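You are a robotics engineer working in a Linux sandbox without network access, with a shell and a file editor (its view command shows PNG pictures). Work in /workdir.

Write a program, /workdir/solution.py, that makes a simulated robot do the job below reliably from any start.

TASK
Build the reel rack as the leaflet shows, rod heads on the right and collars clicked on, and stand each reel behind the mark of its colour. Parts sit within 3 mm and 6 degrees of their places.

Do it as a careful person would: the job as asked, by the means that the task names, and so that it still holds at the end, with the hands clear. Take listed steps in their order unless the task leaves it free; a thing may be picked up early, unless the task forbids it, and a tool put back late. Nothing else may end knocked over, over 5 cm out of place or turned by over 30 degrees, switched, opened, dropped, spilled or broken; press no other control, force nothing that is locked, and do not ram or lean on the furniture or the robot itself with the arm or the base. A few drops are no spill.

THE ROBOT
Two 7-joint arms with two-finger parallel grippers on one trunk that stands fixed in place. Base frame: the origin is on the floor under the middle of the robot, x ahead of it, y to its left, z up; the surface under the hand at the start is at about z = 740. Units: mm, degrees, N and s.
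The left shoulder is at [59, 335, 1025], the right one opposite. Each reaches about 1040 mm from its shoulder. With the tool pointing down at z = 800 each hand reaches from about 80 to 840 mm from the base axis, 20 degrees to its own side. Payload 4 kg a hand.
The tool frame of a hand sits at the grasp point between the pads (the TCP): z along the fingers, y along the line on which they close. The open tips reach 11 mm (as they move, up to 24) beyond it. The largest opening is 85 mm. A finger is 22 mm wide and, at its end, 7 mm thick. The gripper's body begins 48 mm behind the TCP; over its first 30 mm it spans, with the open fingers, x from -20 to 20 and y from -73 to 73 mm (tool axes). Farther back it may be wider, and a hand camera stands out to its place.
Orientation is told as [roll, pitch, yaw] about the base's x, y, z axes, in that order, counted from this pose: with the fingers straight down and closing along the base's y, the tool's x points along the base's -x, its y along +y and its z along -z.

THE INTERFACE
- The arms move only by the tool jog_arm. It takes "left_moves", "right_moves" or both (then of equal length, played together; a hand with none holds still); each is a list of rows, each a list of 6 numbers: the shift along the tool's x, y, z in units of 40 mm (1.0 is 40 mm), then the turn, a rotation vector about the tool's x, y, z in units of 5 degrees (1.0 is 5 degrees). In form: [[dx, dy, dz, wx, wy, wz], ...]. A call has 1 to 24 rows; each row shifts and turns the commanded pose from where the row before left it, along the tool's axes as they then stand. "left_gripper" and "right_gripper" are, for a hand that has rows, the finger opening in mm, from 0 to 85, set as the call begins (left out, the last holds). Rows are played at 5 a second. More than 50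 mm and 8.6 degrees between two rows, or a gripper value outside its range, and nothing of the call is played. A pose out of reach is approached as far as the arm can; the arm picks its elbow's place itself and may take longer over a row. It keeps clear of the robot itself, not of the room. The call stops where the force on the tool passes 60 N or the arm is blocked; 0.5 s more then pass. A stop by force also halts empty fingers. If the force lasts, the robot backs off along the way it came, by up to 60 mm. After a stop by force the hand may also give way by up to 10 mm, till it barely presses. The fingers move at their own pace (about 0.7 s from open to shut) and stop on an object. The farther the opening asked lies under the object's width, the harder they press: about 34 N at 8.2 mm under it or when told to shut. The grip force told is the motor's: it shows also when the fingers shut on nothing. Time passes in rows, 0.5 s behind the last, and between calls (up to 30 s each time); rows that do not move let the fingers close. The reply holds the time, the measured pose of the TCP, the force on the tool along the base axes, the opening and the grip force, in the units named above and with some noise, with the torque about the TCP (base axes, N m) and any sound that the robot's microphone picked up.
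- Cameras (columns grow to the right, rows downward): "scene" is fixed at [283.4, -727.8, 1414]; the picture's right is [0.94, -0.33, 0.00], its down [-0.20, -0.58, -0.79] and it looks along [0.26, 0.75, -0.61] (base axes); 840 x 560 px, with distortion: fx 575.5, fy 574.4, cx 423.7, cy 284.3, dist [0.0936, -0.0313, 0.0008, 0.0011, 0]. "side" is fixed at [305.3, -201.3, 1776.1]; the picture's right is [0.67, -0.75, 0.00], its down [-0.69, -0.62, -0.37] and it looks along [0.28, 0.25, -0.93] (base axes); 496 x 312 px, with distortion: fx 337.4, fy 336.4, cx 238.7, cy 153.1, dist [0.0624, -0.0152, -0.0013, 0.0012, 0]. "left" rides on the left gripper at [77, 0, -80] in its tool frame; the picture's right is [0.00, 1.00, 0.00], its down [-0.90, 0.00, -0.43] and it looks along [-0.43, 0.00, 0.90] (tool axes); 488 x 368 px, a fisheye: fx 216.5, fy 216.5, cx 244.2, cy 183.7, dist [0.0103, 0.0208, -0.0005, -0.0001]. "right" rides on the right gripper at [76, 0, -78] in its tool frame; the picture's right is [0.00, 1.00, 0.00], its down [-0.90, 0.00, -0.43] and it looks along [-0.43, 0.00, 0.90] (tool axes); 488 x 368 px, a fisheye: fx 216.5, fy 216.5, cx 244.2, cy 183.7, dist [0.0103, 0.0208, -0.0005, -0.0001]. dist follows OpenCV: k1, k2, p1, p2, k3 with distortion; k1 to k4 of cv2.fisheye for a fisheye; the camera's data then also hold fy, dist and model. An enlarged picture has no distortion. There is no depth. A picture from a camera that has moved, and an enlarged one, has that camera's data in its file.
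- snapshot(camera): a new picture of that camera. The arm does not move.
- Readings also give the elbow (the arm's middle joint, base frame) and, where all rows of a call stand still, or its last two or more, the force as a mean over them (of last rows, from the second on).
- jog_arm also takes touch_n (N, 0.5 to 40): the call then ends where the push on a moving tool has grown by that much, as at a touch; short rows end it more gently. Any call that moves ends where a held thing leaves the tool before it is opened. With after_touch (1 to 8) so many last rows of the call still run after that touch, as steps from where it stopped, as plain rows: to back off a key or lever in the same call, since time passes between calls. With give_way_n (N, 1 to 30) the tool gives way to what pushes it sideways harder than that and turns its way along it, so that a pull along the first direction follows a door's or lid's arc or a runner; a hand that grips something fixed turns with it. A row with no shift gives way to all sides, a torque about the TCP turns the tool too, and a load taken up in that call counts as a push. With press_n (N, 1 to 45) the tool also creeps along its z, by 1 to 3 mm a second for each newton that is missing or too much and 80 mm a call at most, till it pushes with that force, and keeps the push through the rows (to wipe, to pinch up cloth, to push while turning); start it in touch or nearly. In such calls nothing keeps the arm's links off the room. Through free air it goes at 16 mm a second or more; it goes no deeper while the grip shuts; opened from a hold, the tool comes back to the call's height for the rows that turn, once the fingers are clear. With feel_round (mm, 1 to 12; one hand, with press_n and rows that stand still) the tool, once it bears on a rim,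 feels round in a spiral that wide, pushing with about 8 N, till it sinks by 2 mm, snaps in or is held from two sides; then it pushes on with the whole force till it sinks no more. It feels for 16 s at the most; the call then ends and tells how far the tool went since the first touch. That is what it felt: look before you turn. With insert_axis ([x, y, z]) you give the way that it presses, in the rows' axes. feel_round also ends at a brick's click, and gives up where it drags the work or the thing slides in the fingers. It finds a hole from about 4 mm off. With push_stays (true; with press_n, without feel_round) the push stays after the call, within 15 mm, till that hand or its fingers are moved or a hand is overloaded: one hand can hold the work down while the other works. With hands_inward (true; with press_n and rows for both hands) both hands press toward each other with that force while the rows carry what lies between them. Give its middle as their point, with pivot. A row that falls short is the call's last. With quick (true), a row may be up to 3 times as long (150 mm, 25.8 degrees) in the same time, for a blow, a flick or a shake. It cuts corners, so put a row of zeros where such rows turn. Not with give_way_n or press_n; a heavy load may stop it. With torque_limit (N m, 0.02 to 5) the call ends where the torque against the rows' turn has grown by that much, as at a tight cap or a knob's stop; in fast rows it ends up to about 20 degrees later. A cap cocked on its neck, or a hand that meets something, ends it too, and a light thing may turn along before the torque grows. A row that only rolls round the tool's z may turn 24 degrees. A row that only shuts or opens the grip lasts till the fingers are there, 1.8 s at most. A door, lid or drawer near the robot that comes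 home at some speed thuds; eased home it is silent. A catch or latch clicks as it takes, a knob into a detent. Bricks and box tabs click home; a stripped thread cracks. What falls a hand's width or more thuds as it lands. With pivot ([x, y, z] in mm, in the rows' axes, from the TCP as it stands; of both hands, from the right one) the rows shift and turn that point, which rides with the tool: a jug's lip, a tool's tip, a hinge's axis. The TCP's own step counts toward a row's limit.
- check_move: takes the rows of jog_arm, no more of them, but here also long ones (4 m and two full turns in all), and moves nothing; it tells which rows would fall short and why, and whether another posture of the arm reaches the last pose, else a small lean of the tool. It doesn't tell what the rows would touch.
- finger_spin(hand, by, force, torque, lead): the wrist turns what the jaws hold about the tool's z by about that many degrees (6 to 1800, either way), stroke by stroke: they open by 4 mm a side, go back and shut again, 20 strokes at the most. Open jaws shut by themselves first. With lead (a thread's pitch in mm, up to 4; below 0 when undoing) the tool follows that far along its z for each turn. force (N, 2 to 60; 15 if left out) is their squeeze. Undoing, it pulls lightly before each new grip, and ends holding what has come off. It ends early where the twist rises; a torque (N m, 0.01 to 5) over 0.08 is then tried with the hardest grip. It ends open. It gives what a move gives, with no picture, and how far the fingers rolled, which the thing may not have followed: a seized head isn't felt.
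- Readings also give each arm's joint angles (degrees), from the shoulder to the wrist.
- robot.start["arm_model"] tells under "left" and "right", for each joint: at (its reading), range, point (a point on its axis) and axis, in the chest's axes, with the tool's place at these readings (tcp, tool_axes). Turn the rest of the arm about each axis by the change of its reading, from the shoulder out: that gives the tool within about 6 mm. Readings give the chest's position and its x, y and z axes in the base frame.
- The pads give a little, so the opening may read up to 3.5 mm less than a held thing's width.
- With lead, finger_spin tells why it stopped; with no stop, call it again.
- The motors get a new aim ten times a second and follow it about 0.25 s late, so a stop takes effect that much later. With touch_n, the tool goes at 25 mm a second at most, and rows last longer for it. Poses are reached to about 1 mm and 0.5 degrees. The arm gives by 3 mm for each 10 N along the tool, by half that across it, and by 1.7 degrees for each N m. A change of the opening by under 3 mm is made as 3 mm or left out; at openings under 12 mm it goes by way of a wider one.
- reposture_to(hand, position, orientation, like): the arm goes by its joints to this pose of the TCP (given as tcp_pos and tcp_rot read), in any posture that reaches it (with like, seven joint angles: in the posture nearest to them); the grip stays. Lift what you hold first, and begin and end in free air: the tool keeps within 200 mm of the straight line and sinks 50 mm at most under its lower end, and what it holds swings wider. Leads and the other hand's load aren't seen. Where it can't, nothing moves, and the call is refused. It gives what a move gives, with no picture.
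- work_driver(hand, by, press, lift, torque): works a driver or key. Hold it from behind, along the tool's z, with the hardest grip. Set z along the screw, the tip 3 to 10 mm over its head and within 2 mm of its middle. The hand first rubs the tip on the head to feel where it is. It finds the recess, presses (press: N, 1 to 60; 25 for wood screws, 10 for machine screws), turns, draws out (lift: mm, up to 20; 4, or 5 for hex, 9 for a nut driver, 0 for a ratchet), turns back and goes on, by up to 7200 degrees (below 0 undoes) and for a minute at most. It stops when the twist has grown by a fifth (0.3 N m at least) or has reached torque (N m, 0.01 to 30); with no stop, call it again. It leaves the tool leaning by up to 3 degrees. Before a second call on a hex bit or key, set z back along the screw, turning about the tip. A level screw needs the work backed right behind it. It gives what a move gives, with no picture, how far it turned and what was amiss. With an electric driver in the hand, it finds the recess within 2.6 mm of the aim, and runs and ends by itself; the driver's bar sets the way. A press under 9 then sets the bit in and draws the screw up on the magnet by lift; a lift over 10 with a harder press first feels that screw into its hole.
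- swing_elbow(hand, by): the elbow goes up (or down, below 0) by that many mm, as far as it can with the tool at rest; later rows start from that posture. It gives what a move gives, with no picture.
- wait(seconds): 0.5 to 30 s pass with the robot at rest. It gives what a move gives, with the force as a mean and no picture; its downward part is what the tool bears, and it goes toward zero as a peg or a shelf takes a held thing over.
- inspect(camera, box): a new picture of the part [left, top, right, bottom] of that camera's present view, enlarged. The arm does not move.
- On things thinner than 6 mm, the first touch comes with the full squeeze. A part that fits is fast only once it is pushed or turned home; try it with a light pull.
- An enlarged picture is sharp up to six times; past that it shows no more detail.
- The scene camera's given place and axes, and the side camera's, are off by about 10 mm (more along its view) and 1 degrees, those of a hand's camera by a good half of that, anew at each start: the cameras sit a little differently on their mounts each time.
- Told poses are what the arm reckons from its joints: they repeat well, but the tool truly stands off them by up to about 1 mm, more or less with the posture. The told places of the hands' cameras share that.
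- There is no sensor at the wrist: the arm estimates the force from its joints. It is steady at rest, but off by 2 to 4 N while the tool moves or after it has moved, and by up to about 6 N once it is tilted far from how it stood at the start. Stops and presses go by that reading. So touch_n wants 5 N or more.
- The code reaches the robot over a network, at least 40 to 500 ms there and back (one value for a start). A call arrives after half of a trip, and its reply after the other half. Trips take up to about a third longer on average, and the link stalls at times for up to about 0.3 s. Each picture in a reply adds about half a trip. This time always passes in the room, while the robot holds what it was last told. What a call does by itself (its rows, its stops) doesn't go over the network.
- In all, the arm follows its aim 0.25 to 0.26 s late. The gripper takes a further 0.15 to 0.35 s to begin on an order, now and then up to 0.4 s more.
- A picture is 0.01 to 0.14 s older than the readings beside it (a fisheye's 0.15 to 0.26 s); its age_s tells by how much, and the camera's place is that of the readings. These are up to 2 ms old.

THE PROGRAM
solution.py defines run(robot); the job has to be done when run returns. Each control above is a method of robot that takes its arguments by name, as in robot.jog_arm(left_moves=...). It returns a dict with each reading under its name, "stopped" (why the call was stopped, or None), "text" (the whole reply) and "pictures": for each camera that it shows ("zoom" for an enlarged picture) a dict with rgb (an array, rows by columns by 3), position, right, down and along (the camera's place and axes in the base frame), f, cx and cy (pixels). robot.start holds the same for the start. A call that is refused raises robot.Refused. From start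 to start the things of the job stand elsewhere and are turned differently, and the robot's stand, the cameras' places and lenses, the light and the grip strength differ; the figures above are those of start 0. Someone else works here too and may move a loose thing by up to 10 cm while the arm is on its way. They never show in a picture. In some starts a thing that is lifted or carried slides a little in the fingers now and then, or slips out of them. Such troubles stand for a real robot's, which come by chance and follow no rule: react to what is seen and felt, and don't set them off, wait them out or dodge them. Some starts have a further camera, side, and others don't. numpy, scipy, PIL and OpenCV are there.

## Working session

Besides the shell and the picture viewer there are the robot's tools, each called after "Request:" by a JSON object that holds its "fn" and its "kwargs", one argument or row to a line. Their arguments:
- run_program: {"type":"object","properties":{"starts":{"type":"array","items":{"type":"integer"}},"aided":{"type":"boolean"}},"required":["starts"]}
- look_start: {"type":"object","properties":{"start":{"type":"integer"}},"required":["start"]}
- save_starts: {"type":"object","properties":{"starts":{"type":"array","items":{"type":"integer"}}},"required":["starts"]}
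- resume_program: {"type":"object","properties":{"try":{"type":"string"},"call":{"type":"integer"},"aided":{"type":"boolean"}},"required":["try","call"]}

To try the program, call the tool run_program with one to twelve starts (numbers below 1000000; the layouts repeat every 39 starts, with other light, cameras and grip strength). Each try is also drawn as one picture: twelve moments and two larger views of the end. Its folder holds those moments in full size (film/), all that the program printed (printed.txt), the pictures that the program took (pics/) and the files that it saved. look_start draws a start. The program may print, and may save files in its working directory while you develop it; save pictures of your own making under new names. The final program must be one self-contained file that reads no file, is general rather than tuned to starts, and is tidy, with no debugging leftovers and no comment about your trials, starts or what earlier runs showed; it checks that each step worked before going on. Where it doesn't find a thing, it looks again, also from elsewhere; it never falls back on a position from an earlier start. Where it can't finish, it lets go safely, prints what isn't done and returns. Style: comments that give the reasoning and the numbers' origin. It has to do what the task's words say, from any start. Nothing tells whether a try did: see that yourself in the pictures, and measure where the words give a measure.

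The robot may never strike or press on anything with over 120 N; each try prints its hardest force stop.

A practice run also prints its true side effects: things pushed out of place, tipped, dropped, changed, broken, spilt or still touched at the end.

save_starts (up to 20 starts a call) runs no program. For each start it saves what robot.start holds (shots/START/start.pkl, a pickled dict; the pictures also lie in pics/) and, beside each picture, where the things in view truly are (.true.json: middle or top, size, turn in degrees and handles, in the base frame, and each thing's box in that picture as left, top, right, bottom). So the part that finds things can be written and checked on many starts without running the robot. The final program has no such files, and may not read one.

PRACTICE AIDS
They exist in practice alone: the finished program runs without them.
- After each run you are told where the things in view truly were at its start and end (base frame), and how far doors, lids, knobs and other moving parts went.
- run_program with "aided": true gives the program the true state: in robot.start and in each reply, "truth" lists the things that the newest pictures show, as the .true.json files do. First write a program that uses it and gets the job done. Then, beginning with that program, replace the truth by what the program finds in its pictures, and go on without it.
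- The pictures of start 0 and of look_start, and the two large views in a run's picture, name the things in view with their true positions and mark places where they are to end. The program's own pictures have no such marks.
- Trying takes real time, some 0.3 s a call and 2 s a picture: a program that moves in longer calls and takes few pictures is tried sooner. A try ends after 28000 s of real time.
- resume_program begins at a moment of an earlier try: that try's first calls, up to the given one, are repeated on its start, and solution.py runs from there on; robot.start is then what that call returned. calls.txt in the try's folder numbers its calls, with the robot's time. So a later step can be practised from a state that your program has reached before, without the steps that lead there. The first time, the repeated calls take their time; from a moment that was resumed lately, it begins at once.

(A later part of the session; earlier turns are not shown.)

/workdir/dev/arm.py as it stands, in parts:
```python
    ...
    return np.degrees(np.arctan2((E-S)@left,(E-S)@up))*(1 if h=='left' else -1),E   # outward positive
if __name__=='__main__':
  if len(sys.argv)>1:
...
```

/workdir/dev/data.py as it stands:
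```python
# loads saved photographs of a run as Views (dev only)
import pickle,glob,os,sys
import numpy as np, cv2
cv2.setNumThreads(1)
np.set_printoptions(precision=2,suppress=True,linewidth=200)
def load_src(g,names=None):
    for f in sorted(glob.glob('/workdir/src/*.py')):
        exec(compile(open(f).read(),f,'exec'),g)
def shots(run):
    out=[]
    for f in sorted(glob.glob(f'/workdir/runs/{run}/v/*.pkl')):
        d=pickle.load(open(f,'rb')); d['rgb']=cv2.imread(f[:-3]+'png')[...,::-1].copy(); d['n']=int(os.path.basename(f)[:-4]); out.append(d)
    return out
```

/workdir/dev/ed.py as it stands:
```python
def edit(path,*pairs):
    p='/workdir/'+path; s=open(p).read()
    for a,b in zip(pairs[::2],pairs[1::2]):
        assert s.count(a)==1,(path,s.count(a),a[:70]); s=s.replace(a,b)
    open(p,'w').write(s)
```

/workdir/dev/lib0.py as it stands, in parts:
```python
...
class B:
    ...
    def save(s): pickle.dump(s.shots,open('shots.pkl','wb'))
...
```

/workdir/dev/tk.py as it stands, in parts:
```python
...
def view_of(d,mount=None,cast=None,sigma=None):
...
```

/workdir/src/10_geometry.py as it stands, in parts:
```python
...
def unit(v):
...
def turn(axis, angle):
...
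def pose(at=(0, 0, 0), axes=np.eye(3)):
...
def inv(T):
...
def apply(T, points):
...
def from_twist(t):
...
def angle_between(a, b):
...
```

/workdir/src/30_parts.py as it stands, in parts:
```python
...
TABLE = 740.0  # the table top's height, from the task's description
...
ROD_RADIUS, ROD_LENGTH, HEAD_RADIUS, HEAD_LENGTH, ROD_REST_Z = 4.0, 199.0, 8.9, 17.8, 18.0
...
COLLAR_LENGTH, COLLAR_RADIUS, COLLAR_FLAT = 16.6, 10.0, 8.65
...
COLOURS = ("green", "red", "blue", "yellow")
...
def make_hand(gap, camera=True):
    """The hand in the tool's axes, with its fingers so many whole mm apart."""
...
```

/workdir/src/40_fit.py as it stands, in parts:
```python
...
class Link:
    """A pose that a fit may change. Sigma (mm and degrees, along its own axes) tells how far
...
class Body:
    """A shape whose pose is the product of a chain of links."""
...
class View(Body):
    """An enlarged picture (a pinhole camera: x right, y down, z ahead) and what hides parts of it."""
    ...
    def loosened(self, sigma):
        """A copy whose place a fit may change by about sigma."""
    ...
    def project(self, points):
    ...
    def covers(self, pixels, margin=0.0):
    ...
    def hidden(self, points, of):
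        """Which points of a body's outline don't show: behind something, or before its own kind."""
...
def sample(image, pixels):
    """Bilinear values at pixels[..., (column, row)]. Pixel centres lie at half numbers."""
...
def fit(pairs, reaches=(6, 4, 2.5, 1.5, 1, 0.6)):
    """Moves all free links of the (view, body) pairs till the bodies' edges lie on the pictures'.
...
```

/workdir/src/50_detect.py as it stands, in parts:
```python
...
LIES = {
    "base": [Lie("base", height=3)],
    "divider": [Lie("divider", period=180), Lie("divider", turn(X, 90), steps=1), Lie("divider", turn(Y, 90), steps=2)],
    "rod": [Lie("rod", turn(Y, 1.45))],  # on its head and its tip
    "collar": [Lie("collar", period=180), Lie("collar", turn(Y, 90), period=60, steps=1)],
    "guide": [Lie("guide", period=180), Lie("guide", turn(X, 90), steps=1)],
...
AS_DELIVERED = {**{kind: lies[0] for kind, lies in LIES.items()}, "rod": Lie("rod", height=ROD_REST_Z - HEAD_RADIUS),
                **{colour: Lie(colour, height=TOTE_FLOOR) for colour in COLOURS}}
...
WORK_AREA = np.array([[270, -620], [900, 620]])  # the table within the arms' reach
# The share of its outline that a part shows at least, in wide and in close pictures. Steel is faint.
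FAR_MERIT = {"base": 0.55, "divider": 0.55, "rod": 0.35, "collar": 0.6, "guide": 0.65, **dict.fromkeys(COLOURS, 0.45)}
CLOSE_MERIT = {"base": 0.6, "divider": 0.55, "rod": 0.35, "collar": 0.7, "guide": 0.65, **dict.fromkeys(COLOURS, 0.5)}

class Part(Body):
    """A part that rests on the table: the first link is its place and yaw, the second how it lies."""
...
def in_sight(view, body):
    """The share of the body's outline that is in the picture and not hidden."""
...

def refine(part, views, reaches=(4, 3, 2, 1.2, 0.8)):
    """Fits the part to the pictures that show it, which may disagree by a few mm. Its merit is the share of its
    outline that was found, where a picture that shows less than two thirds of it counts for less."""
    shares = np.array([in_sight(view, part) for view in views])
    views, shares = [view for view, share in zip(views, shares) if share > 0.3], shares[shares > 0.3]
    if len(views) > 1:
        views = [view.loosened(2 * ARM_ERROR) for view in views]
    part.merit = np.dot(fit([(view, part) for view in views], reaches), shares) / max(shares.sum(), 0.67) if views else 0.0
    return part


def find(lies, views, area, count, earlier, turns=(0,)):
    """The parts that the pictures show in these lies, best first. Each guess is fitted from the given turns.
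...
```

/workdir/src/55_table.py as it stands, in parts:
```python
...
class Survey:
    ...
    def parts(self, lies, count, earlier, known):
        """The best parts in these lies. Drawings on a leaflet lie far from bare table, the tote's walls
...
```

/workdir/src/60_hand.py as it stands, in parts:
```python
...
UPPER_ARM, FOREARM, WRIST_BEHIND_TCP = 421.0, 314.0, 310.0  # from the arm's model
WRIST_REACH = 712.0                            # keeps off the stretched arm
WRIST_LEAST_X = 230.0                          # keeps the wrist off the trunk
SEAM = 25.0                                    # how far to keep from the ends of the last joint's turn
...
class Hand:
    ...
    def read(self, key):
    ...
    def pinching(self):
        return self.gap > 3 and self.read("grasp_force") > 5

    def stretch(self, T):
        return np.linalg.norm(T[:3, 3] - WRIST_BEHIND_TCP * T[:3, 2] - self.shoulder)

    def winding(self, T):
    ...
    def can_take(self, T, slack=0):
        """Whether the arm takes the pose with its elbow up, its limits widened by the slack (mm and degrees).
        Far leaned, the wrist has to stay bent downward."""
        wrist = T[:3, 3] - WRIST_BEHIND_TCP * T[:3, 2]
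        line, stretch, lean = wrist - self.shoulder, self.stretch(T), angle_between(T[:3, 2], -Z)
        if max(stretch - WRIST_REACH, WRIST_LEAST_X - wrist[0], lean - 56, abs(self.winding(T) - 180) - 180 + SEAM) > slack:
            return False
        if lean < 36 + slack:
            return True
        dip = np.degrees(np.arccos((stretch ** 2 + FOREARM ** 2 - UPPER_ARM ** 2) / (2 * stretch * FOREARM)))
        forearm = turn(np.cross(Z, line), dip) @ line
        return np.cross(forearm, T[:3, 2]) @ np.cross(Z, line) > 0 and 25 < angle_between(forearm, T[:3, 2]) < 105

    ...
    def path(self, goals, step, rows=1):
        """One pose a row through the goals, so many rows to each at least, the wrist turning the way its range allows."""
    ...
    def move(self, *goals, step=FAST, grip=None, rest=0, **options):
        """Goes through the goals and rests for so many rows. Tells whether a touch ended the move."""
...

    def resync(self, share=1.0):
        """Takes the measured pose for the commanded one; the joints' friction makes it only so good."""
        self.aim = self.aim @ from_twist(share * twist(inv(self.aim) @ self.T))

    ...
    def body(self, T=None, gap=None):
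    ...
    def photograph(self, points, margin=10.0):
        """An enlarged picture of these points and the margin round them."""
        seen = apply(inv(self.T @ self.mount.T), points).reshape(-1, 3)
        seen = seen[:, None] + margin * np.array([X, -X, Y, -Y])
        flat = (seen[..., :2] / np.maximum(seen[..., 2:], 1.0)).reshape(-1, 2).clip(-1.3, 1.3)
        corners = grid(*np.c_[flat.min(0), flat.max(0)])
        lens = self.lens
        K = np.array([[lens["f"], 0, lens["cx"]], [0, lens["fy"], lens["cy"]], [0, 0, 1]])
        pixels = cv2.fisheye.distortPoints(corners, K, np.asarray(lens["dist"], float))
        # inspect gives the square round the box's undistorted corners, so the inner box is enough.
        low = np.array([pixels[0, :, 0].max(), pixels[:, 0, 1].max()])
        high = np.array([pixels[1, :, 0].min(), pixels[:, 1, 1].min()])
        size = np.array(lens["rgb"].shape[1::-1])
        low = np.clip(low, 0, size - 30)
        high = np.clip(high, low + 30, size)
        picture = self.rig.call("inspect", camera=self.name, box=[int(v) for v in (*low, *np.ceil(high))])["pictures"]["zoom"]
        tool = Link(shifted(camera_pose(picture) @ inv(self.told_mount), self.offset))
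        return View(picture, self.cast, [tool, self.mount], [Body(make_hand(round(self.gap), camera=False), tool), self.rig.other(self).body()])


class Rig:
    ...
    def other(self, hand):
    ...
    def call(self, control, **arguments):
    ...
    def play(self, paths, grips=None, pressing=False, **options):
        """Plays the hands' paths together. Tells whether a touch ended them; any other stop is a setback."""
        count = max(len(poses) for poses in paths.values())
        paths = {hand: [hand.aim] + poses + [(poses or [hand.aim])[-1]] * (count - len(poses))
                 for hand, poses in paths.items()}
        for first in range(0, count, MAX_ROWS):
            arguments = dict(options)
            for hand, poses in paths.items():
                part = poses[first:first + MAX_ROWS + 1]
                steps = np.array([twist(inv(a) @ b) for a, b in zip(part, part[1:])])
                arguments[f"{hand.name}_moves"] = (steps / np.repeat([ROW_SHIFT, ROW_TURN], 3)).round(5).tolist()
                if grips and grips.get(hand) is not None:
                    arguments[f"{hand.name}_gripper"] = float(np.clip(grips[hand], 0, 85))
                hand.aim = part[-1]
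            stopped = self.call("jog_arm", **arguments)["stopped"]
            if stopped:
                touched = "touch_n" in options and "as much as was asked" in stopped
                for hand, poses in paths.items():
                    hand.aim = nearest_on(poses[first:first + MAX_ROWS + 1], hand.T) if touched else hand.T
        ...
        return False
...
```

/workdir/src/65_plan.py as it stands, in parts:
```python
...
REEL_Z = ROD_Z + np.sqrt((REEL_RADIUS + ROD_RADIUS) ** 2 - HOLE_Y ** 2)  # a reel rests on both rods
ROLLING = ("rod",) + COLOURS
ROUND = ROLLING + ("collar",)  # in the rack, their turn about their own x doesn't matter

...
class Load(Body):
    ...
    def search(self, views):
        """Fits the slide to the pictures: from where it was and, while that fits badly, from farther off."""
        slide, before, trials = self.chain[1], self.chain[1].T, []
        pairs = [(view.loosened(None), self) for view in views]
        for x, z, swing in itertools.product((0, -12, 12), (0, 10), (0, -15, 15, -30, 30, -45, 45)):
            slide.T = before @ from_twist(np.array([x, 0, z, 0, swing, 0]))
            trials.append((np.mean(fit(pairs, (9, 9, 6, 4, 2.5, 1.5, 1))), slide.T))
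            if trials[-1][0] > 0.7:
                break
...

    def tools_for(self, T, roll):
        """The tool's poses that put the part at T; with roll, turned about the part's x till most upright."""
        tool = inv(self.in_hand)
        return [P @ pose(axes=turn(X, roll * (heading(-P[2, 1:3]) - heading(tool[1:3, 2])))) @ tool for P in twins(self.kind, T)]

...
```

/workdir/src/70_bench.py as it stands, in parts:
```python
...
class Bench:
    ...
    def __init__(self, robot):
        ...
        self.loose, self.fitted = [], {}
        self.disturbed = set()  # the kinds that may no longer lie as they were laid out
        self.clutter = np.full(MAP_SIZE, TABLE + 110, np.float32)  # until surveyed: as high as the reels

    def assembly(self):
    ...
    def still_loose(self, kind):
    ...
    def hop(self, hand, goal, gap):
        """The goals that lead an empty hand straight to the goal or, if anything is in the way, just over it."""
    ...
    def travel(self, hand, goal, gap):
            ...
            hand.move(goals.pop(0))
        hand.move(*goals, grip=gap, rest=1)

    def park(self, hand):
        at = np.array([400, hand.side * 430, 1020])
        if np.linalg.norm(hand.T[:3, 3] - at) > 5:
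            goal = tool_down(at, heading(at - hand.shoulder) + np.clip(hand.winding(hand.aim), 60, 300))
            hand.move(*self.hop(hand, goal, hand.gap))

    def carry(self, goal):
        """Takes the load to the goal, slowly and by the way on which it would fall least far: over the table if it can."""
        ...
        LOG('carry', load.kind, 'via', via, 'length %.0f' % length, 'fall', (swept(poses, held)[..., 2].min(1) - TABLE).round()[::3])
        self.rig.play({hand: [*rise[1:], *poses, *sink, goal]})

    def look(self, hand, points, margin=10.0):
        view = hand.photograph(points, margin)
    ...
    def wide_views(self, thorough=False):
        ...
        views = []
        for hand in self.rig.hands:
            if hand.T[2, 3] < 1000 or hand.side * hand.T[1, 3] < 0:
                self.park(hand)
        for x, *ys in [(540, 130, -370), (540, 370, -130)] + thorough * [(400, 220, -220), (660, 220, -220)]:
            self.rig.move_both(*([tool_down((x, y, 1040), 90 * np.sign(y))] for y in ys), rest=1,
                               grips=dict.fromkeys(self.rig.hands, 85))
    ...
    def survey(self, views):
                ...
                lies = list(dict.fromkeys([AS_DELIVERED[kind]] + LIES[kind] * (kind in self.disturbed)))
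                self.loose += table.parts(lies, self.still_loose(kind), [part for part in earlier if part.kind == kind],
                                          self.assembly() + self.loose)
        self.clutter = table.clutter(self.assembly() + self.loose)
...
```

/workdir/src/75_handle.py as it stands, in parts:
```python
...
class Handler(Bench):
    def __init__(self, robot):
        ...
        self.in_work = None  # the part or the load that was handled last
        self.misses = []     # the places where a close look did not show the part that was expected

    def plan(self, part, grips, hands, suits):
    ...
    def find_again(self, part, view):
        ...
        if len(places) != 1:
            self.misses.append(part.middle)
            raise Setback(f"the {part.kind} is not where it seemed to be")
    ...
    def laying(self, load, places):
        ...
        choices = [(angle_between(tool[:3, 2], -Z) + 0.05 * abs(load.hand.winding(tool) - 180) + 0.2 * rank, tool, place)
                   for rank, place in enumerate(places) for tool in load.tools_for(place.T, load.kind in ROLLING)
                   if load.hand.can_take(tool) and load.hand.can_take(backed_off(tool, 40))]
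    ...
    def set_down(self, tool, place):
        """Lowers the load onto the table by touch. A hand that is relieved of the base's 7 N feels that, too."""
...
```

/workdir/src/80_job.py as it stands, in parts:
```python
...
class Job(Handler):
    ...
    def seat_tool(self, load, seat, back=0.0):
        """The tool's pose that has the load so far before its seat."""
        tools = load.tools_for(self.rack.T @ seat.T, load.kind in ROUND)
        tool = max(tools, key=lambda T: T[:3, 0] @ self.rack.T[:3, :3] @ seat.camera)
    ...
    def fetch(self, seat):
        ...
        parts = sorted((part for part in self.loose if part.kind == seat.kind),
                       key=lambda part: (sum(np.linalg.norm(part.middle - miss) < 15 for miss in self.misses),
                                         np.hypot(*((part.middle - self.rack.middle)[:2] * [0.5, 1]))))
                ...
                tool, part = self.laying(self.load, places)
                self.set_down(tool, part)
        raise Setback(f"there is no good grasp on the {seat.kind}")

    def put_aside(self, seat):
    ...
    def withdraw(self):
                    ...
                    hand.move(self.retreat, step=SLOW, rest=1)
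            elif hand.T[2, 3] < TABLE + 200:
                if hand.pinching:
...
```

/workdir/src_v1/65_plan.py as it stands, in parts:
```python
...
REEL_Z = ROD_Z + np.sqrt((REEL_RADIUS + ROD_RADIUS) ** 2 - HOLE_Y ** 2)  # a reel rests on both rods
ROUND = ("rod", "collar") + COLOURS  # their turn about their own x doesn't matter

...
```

View /workdir/tmp/m.png

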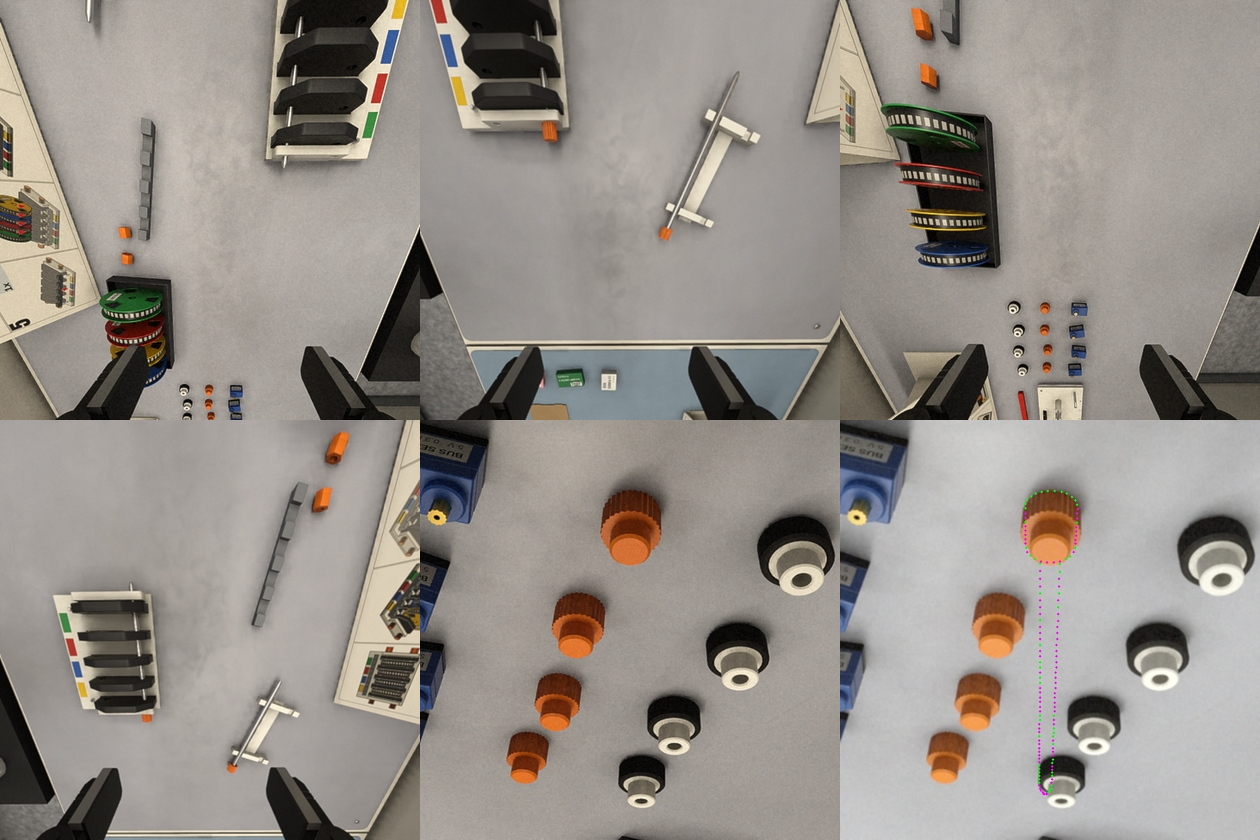

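```bash
cd /workdir && cat > dev/test_rod2.py <<'E'
exec(open('/workdir/dev/tk.py').read())
import time,json
def LOG(*a): pass
out=[]
for run in sorted(os.path.basename(r) for r in glob.glob('/workdir/runs/01[045]_*')):
    S=[]
    for f in sorted(glob.glob(f'/workdir/runs/{run}/v/*.pkl')):
        d=pickle.load(open(f,'rb')); d['n']=int(f[-7:-4]); d['f_']=f; S.append(d)
    M={d['hand']:Link(d['mount']) for d in S}
    last=max(d['n'] for d in S if 'calibrate' in d['tag']); W=[d for d in S if 'wide' in d['tag'] and d['n']<last][-4:]
    for d in W: d['rgb']=cv2.imread(d['f_'][:-3]+'png')[...,::-1].copy()
    V=[view_of(d,M[d['hand']]) for d in W]
    tr=list({tuple(t['centre']):t for d in W for t in d['truth'] if 'steel' in t['name']}.values())
    f=find([AS_DELIVERED['rod'],LIES['rod'][0]],V,WORK_AREA,7,[])
    c=[(min(np.linalg.norm(p.middle-t['centre']) for t in tr)<12,p.lie is LIES['rod'][0],p.chain[0].T,p.merit) for p in f]
    out.append((run,[(d['f_'],M[d['hand']].T) for d in W],c)); print(run,[('T' if a else 'f')+'%.2f'%m for a,_,_,m in c],flush=True)
pickle.dump(out,open('/workdir/tmp/rodc.pkl','wb'))
E
cd dev && time python3 test_rod2.py
```

```text
010_start0 ['T0.84', 'f0.79', 'f0.52', 'f0.47', 'f0.45', 'f0.41', 'f0.35', 'f0.30', 'f0.22']
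010_start2 ['T0.89', 'f0.83', 'f0.45', 'f0.45', 'f0.42', 'f0.39', 'f0.39', 'f0.33', 'f0.26']
010_start4 ['f0.62', 'f0.61', 'f0.48', 'f0.38', 'f0.37', 'f0.35', 'f0.27', 'f0.24', 'f0.21', 'f0.19', 'f0.15', 'f0.14']
010_start5 ['f0.78', 'f0.73', 'f0.54', 'f0.33', 'f0.30', 'f0.26', 'f0.24', 'f0.17']
014_start0 ['f0.83', 'T0.81', 'f0.57', 'f0.48', 'f0.45', 'f0.41', 'f0.23']
014_start2 ['T0.88', 'f0.82', 'f0.47', 'f0.45', 'f0.40', 'f0.39', 'f0.35', 'f0.34', 'f0.24']
014_start3 ['T0.78', 'T0.70', 'f0.43', 'f0.43', 'f0.42', 'f0.26', 'f0.26', 'f0.25']
014_start4 ['T0.79', 'T0.75', 'f0.48', 'f0.39', 'f0.37', 'f0.34', 'f0.32', 'f0.31', 'f0.29', 'f0.15']
014_start5 ['T0.79', 'f0.73', 'f0.54', 'f0.34', 'f0.34', 'f0.32', 'f0.30', 'f0.27', 'f0.18']
014_start6 ['T0.71', 'T0.66', 'f0.52', 'f0.49', 'f0.45', 'f0.40', 'f0.32', 'f0.24']
015_start10 ['T0.68', 'f0.53', 'f0.49', 'T0.47', 'f0.41', 'f0.39', 'f0.31']
015_start11 ['T0.69', 'T0.65', 'f0.49', 'f0.45', 'f0.42', 'f0.37', 'f0.28', 'f0.10', 'f0.09']
015_start12 ['f0.87', 'T0.82', 'f0.48', 'f0.45', 'f0.44', 'f0.43', 'f0.31', 'f0.31', 'f0.21', 'f0.17']
015_start7 ['T0.74', 'T0.59', 'f0.52', 'f0.48', 'f0.39', 'f0.37', 'f0.32', 'f0.27', 'f0.21', 'f0.19']
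015_start8 ['T0.76', 'T0.70', 'f0.58', 'f0.39', 'f0.37', 'f0.35', 'f0.28', 'f0.27', 'f0.27']
015_start9 ['T0.73', 'T0.61', 'f0.48', 'f0.46', 'f0.43', 'f0.39', 'f0.35']
real	2m9.691s
user	2m6.015s
sys	0m1.561s
```

```bash
cd /workdir && cat > dev/test_rod3.py <<'E'
exec(open('/workdir/dev/tk.py').read())
out=pickle.load(open('/workdir/tmp/rodc.pkl','rb'))
def views(W):
    V=[]
    for f,m in W:
        d=pickle.load(open(f,'rb')); d['rgb']=cv2.imread(f[:-3]+'png')[...,::-1].copy(); V.append(view_of(d,Link(m)))
    return V
def strip(v,T,img):
    along=T[:3,0]; across=unit(np.cross(along,v.T[:3,3]-T[:3,3]))
    P=T[:3,3]+np.arange(-25,215,0.5)[None,:,None]*along+np.arange(-12,12.1,0.5)[:,None,None]*across
    px=v.project(P); return np.stack([sample(img[...,c],px) for c in range(3)],-1)*v.covers(px)[...,None]
if __name__=='__main__':
  rows=[]
  for run,W,c in out[4:]:
    V=views(W); row=[]
    for t,tab,T,m in c[1:3]:
        p=Part(LIES['rod'][0] if tab else AS_DELIVERED['rod'],T); vs=sorted(V,key=lambda v:-in_sight(v,p))[:2]
        s=np.vstack([strip(v,p.T,v.rgb) for v in vs]); s=(255*np.clip(s/1.7,0,1)**.8).astype('u1'); cv2.putText(s,'%.2f'%m,(0,12),0,.45,(255,0,0)); row.append(s)
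    rows.append(np.hstack(row))
  Image.fromarray(np.vstack(rows)).save('/workdir/tmp/m.png')
E
cd dev && python3 test_rod3.py
```

```text
(no output)
```

View /workdir/tmp/m.png

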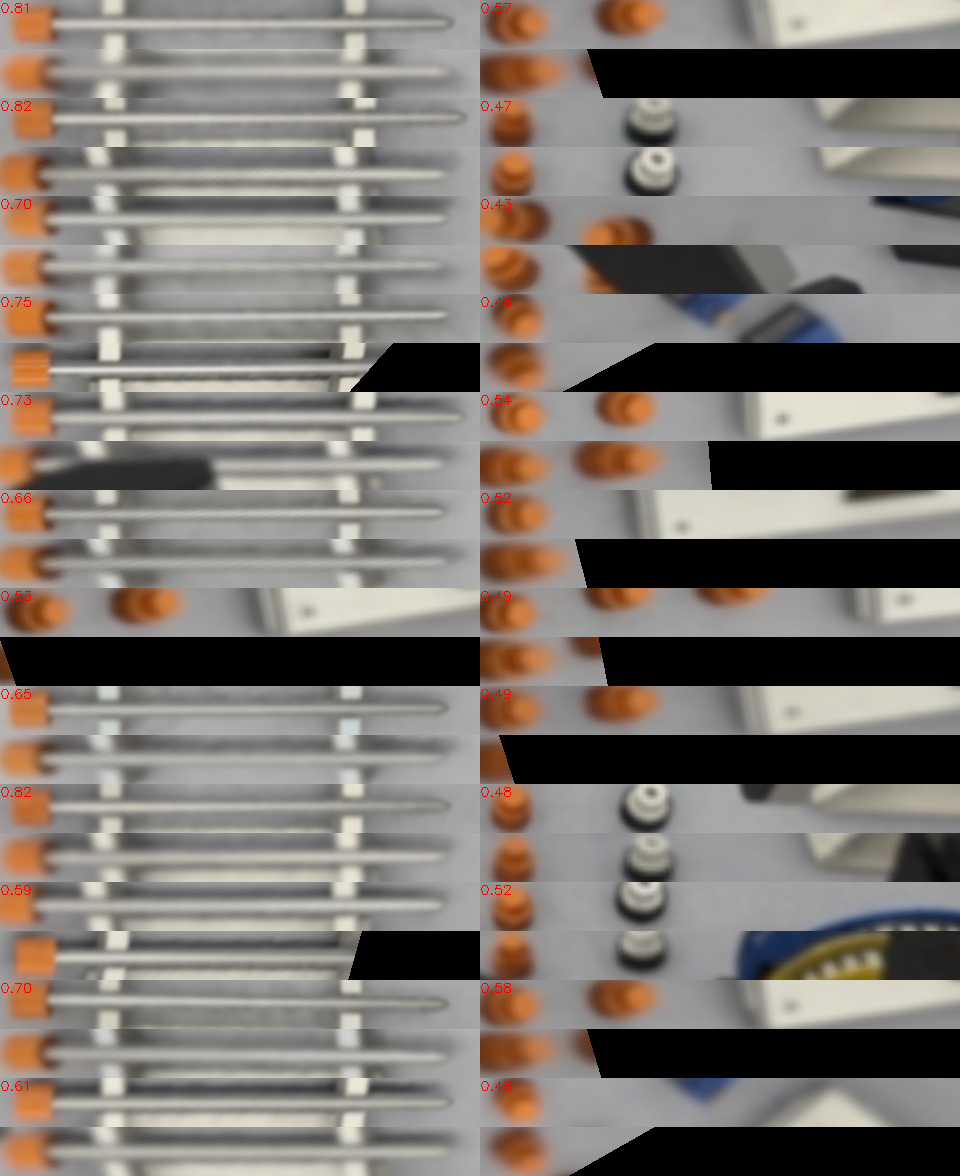

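```bash
cd /workdir && cat > dev/test_rod4.py <<'E'
exec(open('/workdir/dev/test_rod3.py').read().split("if __name__")[0])
def gleam_share(view, T,flank=3,th=0.05):
    across = unit(np.cross(T[:3, 0], view.T[:3, 3] - T[:3, 3]))
    axis = apply(T, np.outer(np.arange(10, ROD_LENGTH - 10, 4), X))
    light = sample(view.tone("light"), view.project(axis + np.arange(-6, 6.1, 0.5)[:, None, None] * across))
    return np.mean((light[6:-6] - np.maximum(light[:-12], light[12:])).max(0) > th)
for run,W,c in out:
    V=views(W); r=[]
    for t,tab,T,m in c[:6]:
        p=Part(LIES['rod'][0] if tab else AS_DELIVERED['rod'],T); vs=[v for v in V if in_sight(v,p)>.3]
        r.append('%.2f:%s'%(m,'/'.join('%.2f'%max([gleam_share(v,p.T,3,th) for v in vs]+[0]) for th in(.03,.06))))
    print(run,*r)
# close views
for run,_,_ in out:
    r=[]
    for f in sorted(glob.glob(f'/workdir/runs/{run}/v/*.pkl')):
        d=pickle.load(open(f,'rb'))
        if not(('pick' in d['tag'] or 'study' in d['tag']) and d['hand']=='right' and d['f']<800 and any('steel' in t['name'] for t in d['truth'] or [])) or (d.get('fitted') is not None and len(d['fitted']) not in(5,6)): continue
        d['rgb']=cv2.imread(f[:-3]+'png')[...,::-1].copy(); v=view_of(d)
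        for p in find([AS_DELIVERED['rod']],[v],np.array([[500,-450],[850,-100]]),2,[])[:1]: r.append('%.2f:%.2f/%.2f'%(p.merit,gleam_share(v,p.T,3,.03),gleam_share(v,p.T,3,.06)))
    print(run,*r)
E
cd dev && python3 test_rod4.py
```

```text
010_start0 0.84:1.00/1.00 0.79:1.00/1.00 0.52:0.18/0.07 0.47:0.09/0.07 0.45:0.11/0.04 0.41:0.20/0.18
010_start2 0.89:1.00/1.00 0.83:1.00/1.00 0.45:0.22/0.09 0.45:0.00/0.00 0.42:0.13/0.07 0.39:0.00/0.00
010_start4 0.62:0.91/0.91 0.61:1.00/1.00 0.48:0.04/0.00 0.38:0.04/0.02 0.37:0.73/0.64 0.35:0.33/0.24
010_start5 0.78:1.00/1.00 0.73:1.00/1.00 0.54:0.02/0.00 0.33:0.00/0.00 0.30:0.09/0.09 0.26:0.20/0.20
014_start0 0.83:1.00/1.00 0.81:1.00/1.00 0.57:0.02/0.00 0.48:0.11/0.00 0.45:0.09/0.09 0.41:0.00/0.00
014_start2 0.88:1.00/1.00 0.82:1.00/1.00 0.47:0.20/0.13 0.45:0.00/0.00 0.40:0.24/0.22 0.39:0.13/0.11
014_start3 0.78:1.00/1.00 0.70:1.00/1.00 0.43:0.02/0.00 0.43:0.13/0.07 0.42:0.16/0.13 0.26:0.02/0.00
014_start4 0.79:1.00/1.00 0.75:1.00/1.00 0.48:0.04/0.00 0.39:0.07/0.07 0.37:0.71/0.64 0.34:0.27/0.20
014_start5 0.79:1.00/1.00 0.73:1.00/1.00 0.54:0.02/0.02 0.34:0.09/0.09 0.34:0.38/0.29 0.32:0.09/0.07
014_start6 0.71:1.00/1.00 0.66:1.00/1.00 0.52:0.20/0.18 0.49:0.22/0.07 0.45:0.02/0.02 0.40:0.02/0.00
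015_start10 0.68:1.00/1.00 0.53:0.00/0.00 0.49:0.04/0.04 0.47:1.00/1.00 0.41:0.11/0.09 0.39:0.22/0.13
015_start11 0.69:1.00/1.00 0.65:1.00/1.00 0.49:0.00/0.00 0.45:0.02/0.00 0.42:0.09/0.09 0.37:0.13/0.11
015_start12 0.87:1.00/1.00 0.82:1.00/1.00 0.48:0.22/0.16 0.45:0.20/0.18 0.44:0.09/0.04 0.43:0.11/0.07
015_start7 0.74:1.00/1.00 0.59:1.00/1.00 0.52:0.18/0.16 0.48:0.07/0.00 0.39:0.02/0.02 0.37:0.24/0.20
015_start8 0.76:1.00/1.00 0.70:1.00/1.00 0.58:0.00/0.00 0.39:0.04/0.00 0.37:0.09/0.09 0.35:0.04/0.00
015_start9 0.73:1.00/1.00 0.61:1.00/1.00 0.48:0.00/0.00 0.46:0.80/0.80 0.43:0.00/0.00 0.39:0.22/0.11
010_start0 0.77:0.82/0.71 0.71:0.82/0.71
010_start2
010_start4
010_start5 0.78:0.82/0.76 0.77:0.87/0.64
014_start0 0.79:0.87/0.76
014_start2 0.85:0.82/0.80 0.82:0.87/0.82
014_start3 0.76:0.62/0.58 0.81:0.78/0.58
014_start4 0.73:0.80/0.73 0.75:0.87/0.78
014_start5 0.75:0.82/0.73 0.78:0.84/0.76
014_start6
015_start10 0.82:0.96/0.93 0.73:0.91/0.91
015_start11 0.78:0.78/0.76 0.75:0.80/0.69
015_start12 0.74:0.89/0.82 0.78:0.89/0.87
015_start7 0.70:0.80/0.69 0.78:0.80/0.71
015_start8 0.68:0.78/0.60 0.78:0.89/0.80
015_start9 0.75:0.80/0.78 0.83:0.80/0.76
```

```bash
cd /workdir && cat > /tmp/e1.py <<'E'
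import sys; sys.path.insert(0,'dev')
from ed import edit
edit('src/50_detect.py',
'''FAR_MERIT = {"base": 0.55, "divider": 0.55, "rod": 0.35,''','''FAR_MERIT = {"base": 0.55, "divider": 0.55, "rod": 0.3,''',
'''CLOSE_MERIT = {"base": 0.6, "divider": 0.55, "rod": 0.35,''','''CLOSE_MERIT = {"base": 0.6, "divider": 0.55, "rod": 0.4,''',
'''def refine(part, views, reaches''','''def gleaming(view, rod):
    """The share of the shaft in view that is a bright streak between darker flanks. Without it, any orange knob
    passes for a rod's head, and the grain for its faint outline."""
    axis = apply(rod.T, np.outer(np.arange(10, ROD_LENGTH - 10, 4), X))
    axis = axis[view.covers(view.project(axis), 4) & ~view.hidden(axis, rod)]
    across = unit(np.cross(rod.T[:3, 0], view.T[:3, 3] - rod.T[:3, 3]))
    light = sample(view.tone("light"), view.project(axis + np.arange(-6, 6.1, 0.5)[:, None, None] * across))
    return np.sum((light[6:-6] - np.maximum(light[:-12], light[12:])).max(0) > 0.03) / max(len(axis), 10)


def refine(part, views, reaches''',
'''    part.merit = np.dot(fit([(view, part) for view in views], reaches), shares) / max(shares.sum(), 0.67) if views else 0.0
''','''    agreements = fit([(view, part) for view in views], reaches) if views else []
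    if part.kind == "rod":
        agreements = [found * gleaming(view, part) for found, view in zip(agreements, views)]
    part.merit = np.dot(agreements, shares) / max(shares.sum(), 0.67)
''')
edit('src/60_hand.py',
'''    def stretch(self, T):
        return np.linalg.norm(T[:3, 3] - WRIST_BEHIND_TCP * T[:3, 2] - self.shoulder)
''','''    def to_wrist(self, T):
        return T[:3, 3] - WRIST_BEHIND_TCP * T[:3, 2] - self.shoulder

    def stretch(self, T):
        return np.linalg.norm(self.to_wrist(T))
''',
'''        wrist = T[:3, 3] - WRIST_BEHIND_TCP * T[:3, 2]
        line, stretch, lean = wrist - self.shoulder, self.stretch(T), angle_between(T[:3, 2], -Z)
        if max(stretch - WRIST_REACH, WRIST_LEAST_X - wrist[0], lean''','''        line, stretch, lean = self.to_wrist(T), self.stretch(T), angle_between(T[:3, 2], -Z)
        if max(stretch - WRIST_REACH, WRIST_LEAST_X - line[0], lean''',
'''WRIST_LEAST_X = 230.0                          # keeps the wrist off the trunk''','''WRIST_LEAST_X = 171.0                          # ahead of the shoulder: keeps the wrist off the trunk''',
'''    def resync(self, share=1.0):''','''    def raise_elbow(self):
        """Each turn of the wrist leaves the elbow farther to one side, in the end in the other arm's way."""
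        if abs(unit(np.cross(Z, self.to_wrist(self.T))) @ (self.read("elbow") - self.shoulder)) > 70:
            self.rig.call("swing_elbow", hand=self.name, by=200)
            self.resync()

    def resync(self, share=1.0):''',
'''        return View(picture, self.cast, [tool, self.mount], [Body(make_hand(round(self.gap), camera=False), tool), self.rig.other(self).body()])''',
'''        fingers = make_hand(round(self.gap) - 3 * self.pinching, camera=False)  # the pads mirror what they hold
        return View(picture, self.cast, [tool, self.mount], [Body(fingers, tool), self.rig.other(self).body()])''',
'''        return self.gap > 3 and self.read("grasp_force") > 5''','''        return bool(self.gap > 3 and self.read("grasp_force") > 5)''',
'''                touched = "touch_n" in options and "as much as was asked" in stopped''',
'''                touched = "feel_round" in options or "touch_n" in options and "as much as was asked" in stopped''')
edit('src/65_plan.py',
'''ROLLING = ("rod",) + COLOURS
ROUND = ROLLING + ("collar",)  # in the rack, their turn about their own x doesn't matter''',
'''ROUND = ("rod", "collar") + COLOURS  # their turn about their own x doesn't matter''',
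'''        slide, before, trials = self.chain[1], self.chain[1].T, []
        pairs = [(view.loosened(None), self) for view in views]
        for x, z, swing in itertools.product((0, -12, 12), (0, 10), (0, -15, 15, -30, 30, -45, 45)):
            slide.T = before @ from_twist(np.array([x, 0, z, 0, swing, 0]))
            trials.append((np.mean(fit(pairs, (9, 9, 6, 4, 2.5, 1.5, 1))), slide.T))
''','''        (_, slide, grasp), before, trials = self.chain, self.chain[1].T, []
        pairs, size = [(view.loosened(None), self) for view in views], 0.4 if self.kind == "collar" else 1
        if self.kind == "collar":  # pinched across its corners, it may roll onto its flats
            grasp.T = grasp.first @ pose(axes=turn(X, 30 * (self.hand.gap < COLLAR_RADIUS + COLLAR_FLAT)))
        for swing, x, z in itertools.product((0, -15, 15, -30, 30, -45, 45), (0, -12, 12), (0, 10, -10)):
            slide.T = before @ from_twist(size * np.array([x, 0, z, 0, swing, 0]))
            trials.append((np.mean(fit(pairs, np.maximum(size * np.array([9, 9, 6, 4, 2.5, 1.5, 1]), 1))), slide.T))
''',
'''    def tools_for(self, T, roll):
        """The tool's poses that put the part at T; with roll, turned about the part's x till most upright."""
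        tool = inv(self.in_hand)
''','''    def tools_for(self, T):
        """The tool's poses that put the part at T; a round one is turned about its axis till the tool is most upright."""
        tool, roll = inv(self.in_hand), self.kind in ROUND and abs(T[2, 0]) < 0.5
''')
edit('src/70_bench.py',
'''        self.disturbed = set()  # the kinds that may no longer lie as they were laid out
''','''        self.disturbed = set()  # the kinds that may no longer lie as they were laid out
        self.misses = collections.defaultdict(list)  # for each kind, where one was expected and couldn't be taken
''',
'''        hand.move(*goals, grip=gap, rest=1)

''','''        hand.move(*goals, grip=gap, rest=1)
        hand.raise_elbow()

''',
'''            hand.move(*self.hop(hand, goal, hand.gap))
''','''            hand.move(*self.hop(hand, goal, hand.gap))
            hand.raise_elbow()
''',
'''        self.rig.play({hand: [*rise[1:], *poses, *sink, goal]})
''','''        self.rig.play({hand: [*rise[1:], *poses, *sink, goal]})
        hand.raise_elbow()
''',
'''                self.loose += table.parts(lies, self.still_loose(kind), [part for part in earlier if part.kind == kind],
                                          self.assembly() + self.loose)''',
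'''                count = self.still_loose(kind) + min(len(self.misses[kind]), 2)  # the best ones may be look-alikes
                self.loose += table.parts(lies, count, [part for part in earlier if part.kind == kind], self.assembly() + self.loose)''')
edit('src/75_handle.py',
'''        self.misses = []     # the places where a close look did not show the part that was expected
''','',
'''self.misses.append(part.middle)''','''self.misses[part.kind].append(part.middle)''',
'''load.tools_for(place.T, load.kind in ROLLING)''','''load.tools_for(place.T)''')
edit('src/80_job.py',
'''load.tools_for(self.rack.T @ seat.T, load.kind in ROUND)''','''load.tools_for(self.rack.T @ seat.T)''',
'''for miss in self.misses),''','''for miss in self.misses[seat.kind]),''',
'''                self.set_down(tool, part)
        raise Setback''','''                self.set_down(tool, part)
            self.misses[seat.kind].append(part.middle)
        raise Setback''',
'''        for hand in self.rig.hands:
            hand.resync()
        for hand in self.rig.hands:
            if self.load and''','''        for hand in self.rig.hands:
            hand.resync()
            hand.raise_elbow()
        for hand in self.rig.hands:
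            if self.load and''',
'''hand.T[2, 3] < TABLE + 200''','''hand.T[2, 3] < TABLE + 150''')
E
python3 /tmp/e1.py && grep -n "ROLLING\|tools_for" src/*.py dev/*.py | cut -c1-140; cat dev/dry.py | head -60
```

```text
src/65_plan.py:140:    def tools_for(self, T):
src/75_handle.py:96:                   for rank, place in enumerate(places) for tool in load.tools_for(place.T)
src/80_job.py:52:        tools = load.tools_for(self.rack.T @ seat.T)
# kinematic dry run of the planning: no pictures, a perfect arm
import sys,json,time,copy,traceback; sys.path.insert(0,'/workdir/dev')
from data import *
load_src(globals())
VERB='-v' in sys.argv
def LOG(*a):
    if VERB: print(*a)
def DRAW(*a): pass
def SAVE(j,n=''): LOG('=====',n,'%.1f'%time.process_time())
def TRUE(*a): pass
class Mock:
    class Refused(Exception): pass
    def __init__(s,start):
        s.start=pickle.load(open(f'/workdir/shots/{start}/start.pkl','rb')); s.r=dict(s.start); s.rows=0; s.job=None; s.bad=[]
        s.T={h:pose(s.r[h+'_tcp_pos'],Rotation.from_euler('xyz',s.r[h+'_tcp_rot'],True).as_matrix()@POINT_DOWN) for h in('left','right')}
    def jog_arm(s,**k):
        r=s.r=dict(s.r); n=0
        for h in('left','right'):
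            hand=getattr(s.job.rig,h)
            for row in k.get(h+'_moves',[]):
                t=np.array(row)*np.repeat([40,5],3)
                if np.linalg.norm(t[:3])>50 or np.linalg.norm(t[3:])>8.6: raise s.Refused('row %s'%t)
                s.T[h]=s.T[h]@from_twist(t)
                if hand.stretch(s.T[h])>730: s.bad.append((h,round(hand.stretch(s.T[h])),[f.name for f in traceback.extract_stack()][-7:-3]))
            n=max(n,len(k.get(h+'_moves',[])))
            r[h+'_tcp_pos']=s.T[h][:3,3].tolist(); r[h+'_tcp_rot']=Rotation.from_matrix(s.T[h][:3,:3]@POINT_DOWN).as_euler('xyz',True).tolist()
            q=list(r[h+'_joint angles']); q[6]=(180-hand.winding(s.T[h]))*hand.side; r[h+'_joint angles']=q
            g=k.get(h+'_gripper')
            if g is not None:
                w=getattr(s,'width',0) if g==0 and getattr(s,'picking',None) else 0
                r[h+'_finger_gap']=max(g,w); r[h+'_grasp_force']=30*(g==0)
        s.rows+=n+3; r['stopped']=None; r['heard']='snap'; return r
def truth(start):
    th={}
    for f in glob.glob(f'/workdir/shots/{start}/pics/*.true.json'):
        for t in json.load(open(f))['things']: th[(t['name'],tuple(t.get('centre',[0])))]=t
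    return list(th.values())
class Dry(Job):
    def calibrate(s):
        c=np.full(MAP_SIZE,TABLE,np.float32); xs,ys=np.meshgrid(np.arange(840)+200,np.arange(1440)-720,indexing='ij')
        c+=np.clip((xs-830)*2.3,0,300)
        reels=[t for t in s.tr if t['name'].endswith(' reel')]; a,b=[np.array(f(reels,key=lambda t:t['centre'][1])['centre']) for f in(min,max)]
        ax=heading(b-a); loc=np.stack([xs-(a+b)[0]/2,ys-(a+b)[1]/2],-1)@turn(Z,ax)[:2,:2]
        c[(abs(loc[...,0])<112)&(abs(loc[...,1])<62)]=TABLE+30
        rods=[t for t in s.tr if 'steel' in t['name']]; d=np.subtract(rods[0]['centre'],rods[1]['centre'])
        for t in [t for t in s.tr if 'rest' not in t['name']]+[dict(name='rest',centre=np.mean([r['centre'] for r in rods],0),yaw=heading(d)+90)]:
            n,at=t['name'],(*t['centre'][:2],TABLE)
            if 'base' in n: s.rack=Part(LIES['base'][0],level(at,t['yaw'])@pose((0,16.5,0)))
            elif 'divider' in n: s.loose.append(Part(AS_DELIVERED['divider'],level(at,t['yaw'])))
            elif 'guide' in n: s.loose.append(Part(AS_DELIVERED['guide'],level(at,t['yaw'])))
            elif 'collar' in n: s.loose.append(Part(AS_DELIVERED['collar'],level(at,s.rng.uniform(0,360))))
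            elif n.endswith(' reel'): s.loose.append(Part(AS_DELIVERED[n.split()[0]],level(at,ax)))
            elif 'rest' in n:
                l=np.stack([xs-at[0],ys-at[1]],-1)@turn(Z,t['yaw'])[:2,:2]; c[(abs(l[...,0])<70)&(abs(l[...,1])<42)]=TABLE+30
                fl=180*s.rng.integers(2)
                for u in s.tr:
                    if 'steel' in u['name']: s.loose.append(Part(AS_DELIVERED['rod'],level((*u['centre'][:2],TABLE),t['yaw']+fl)@pose((-90.6,0,0))))
        s.clutter=c
    def look(s,*a,**k): return type('V',(),dict(screens=[]))()
    def find_again(s,*a): pass
```

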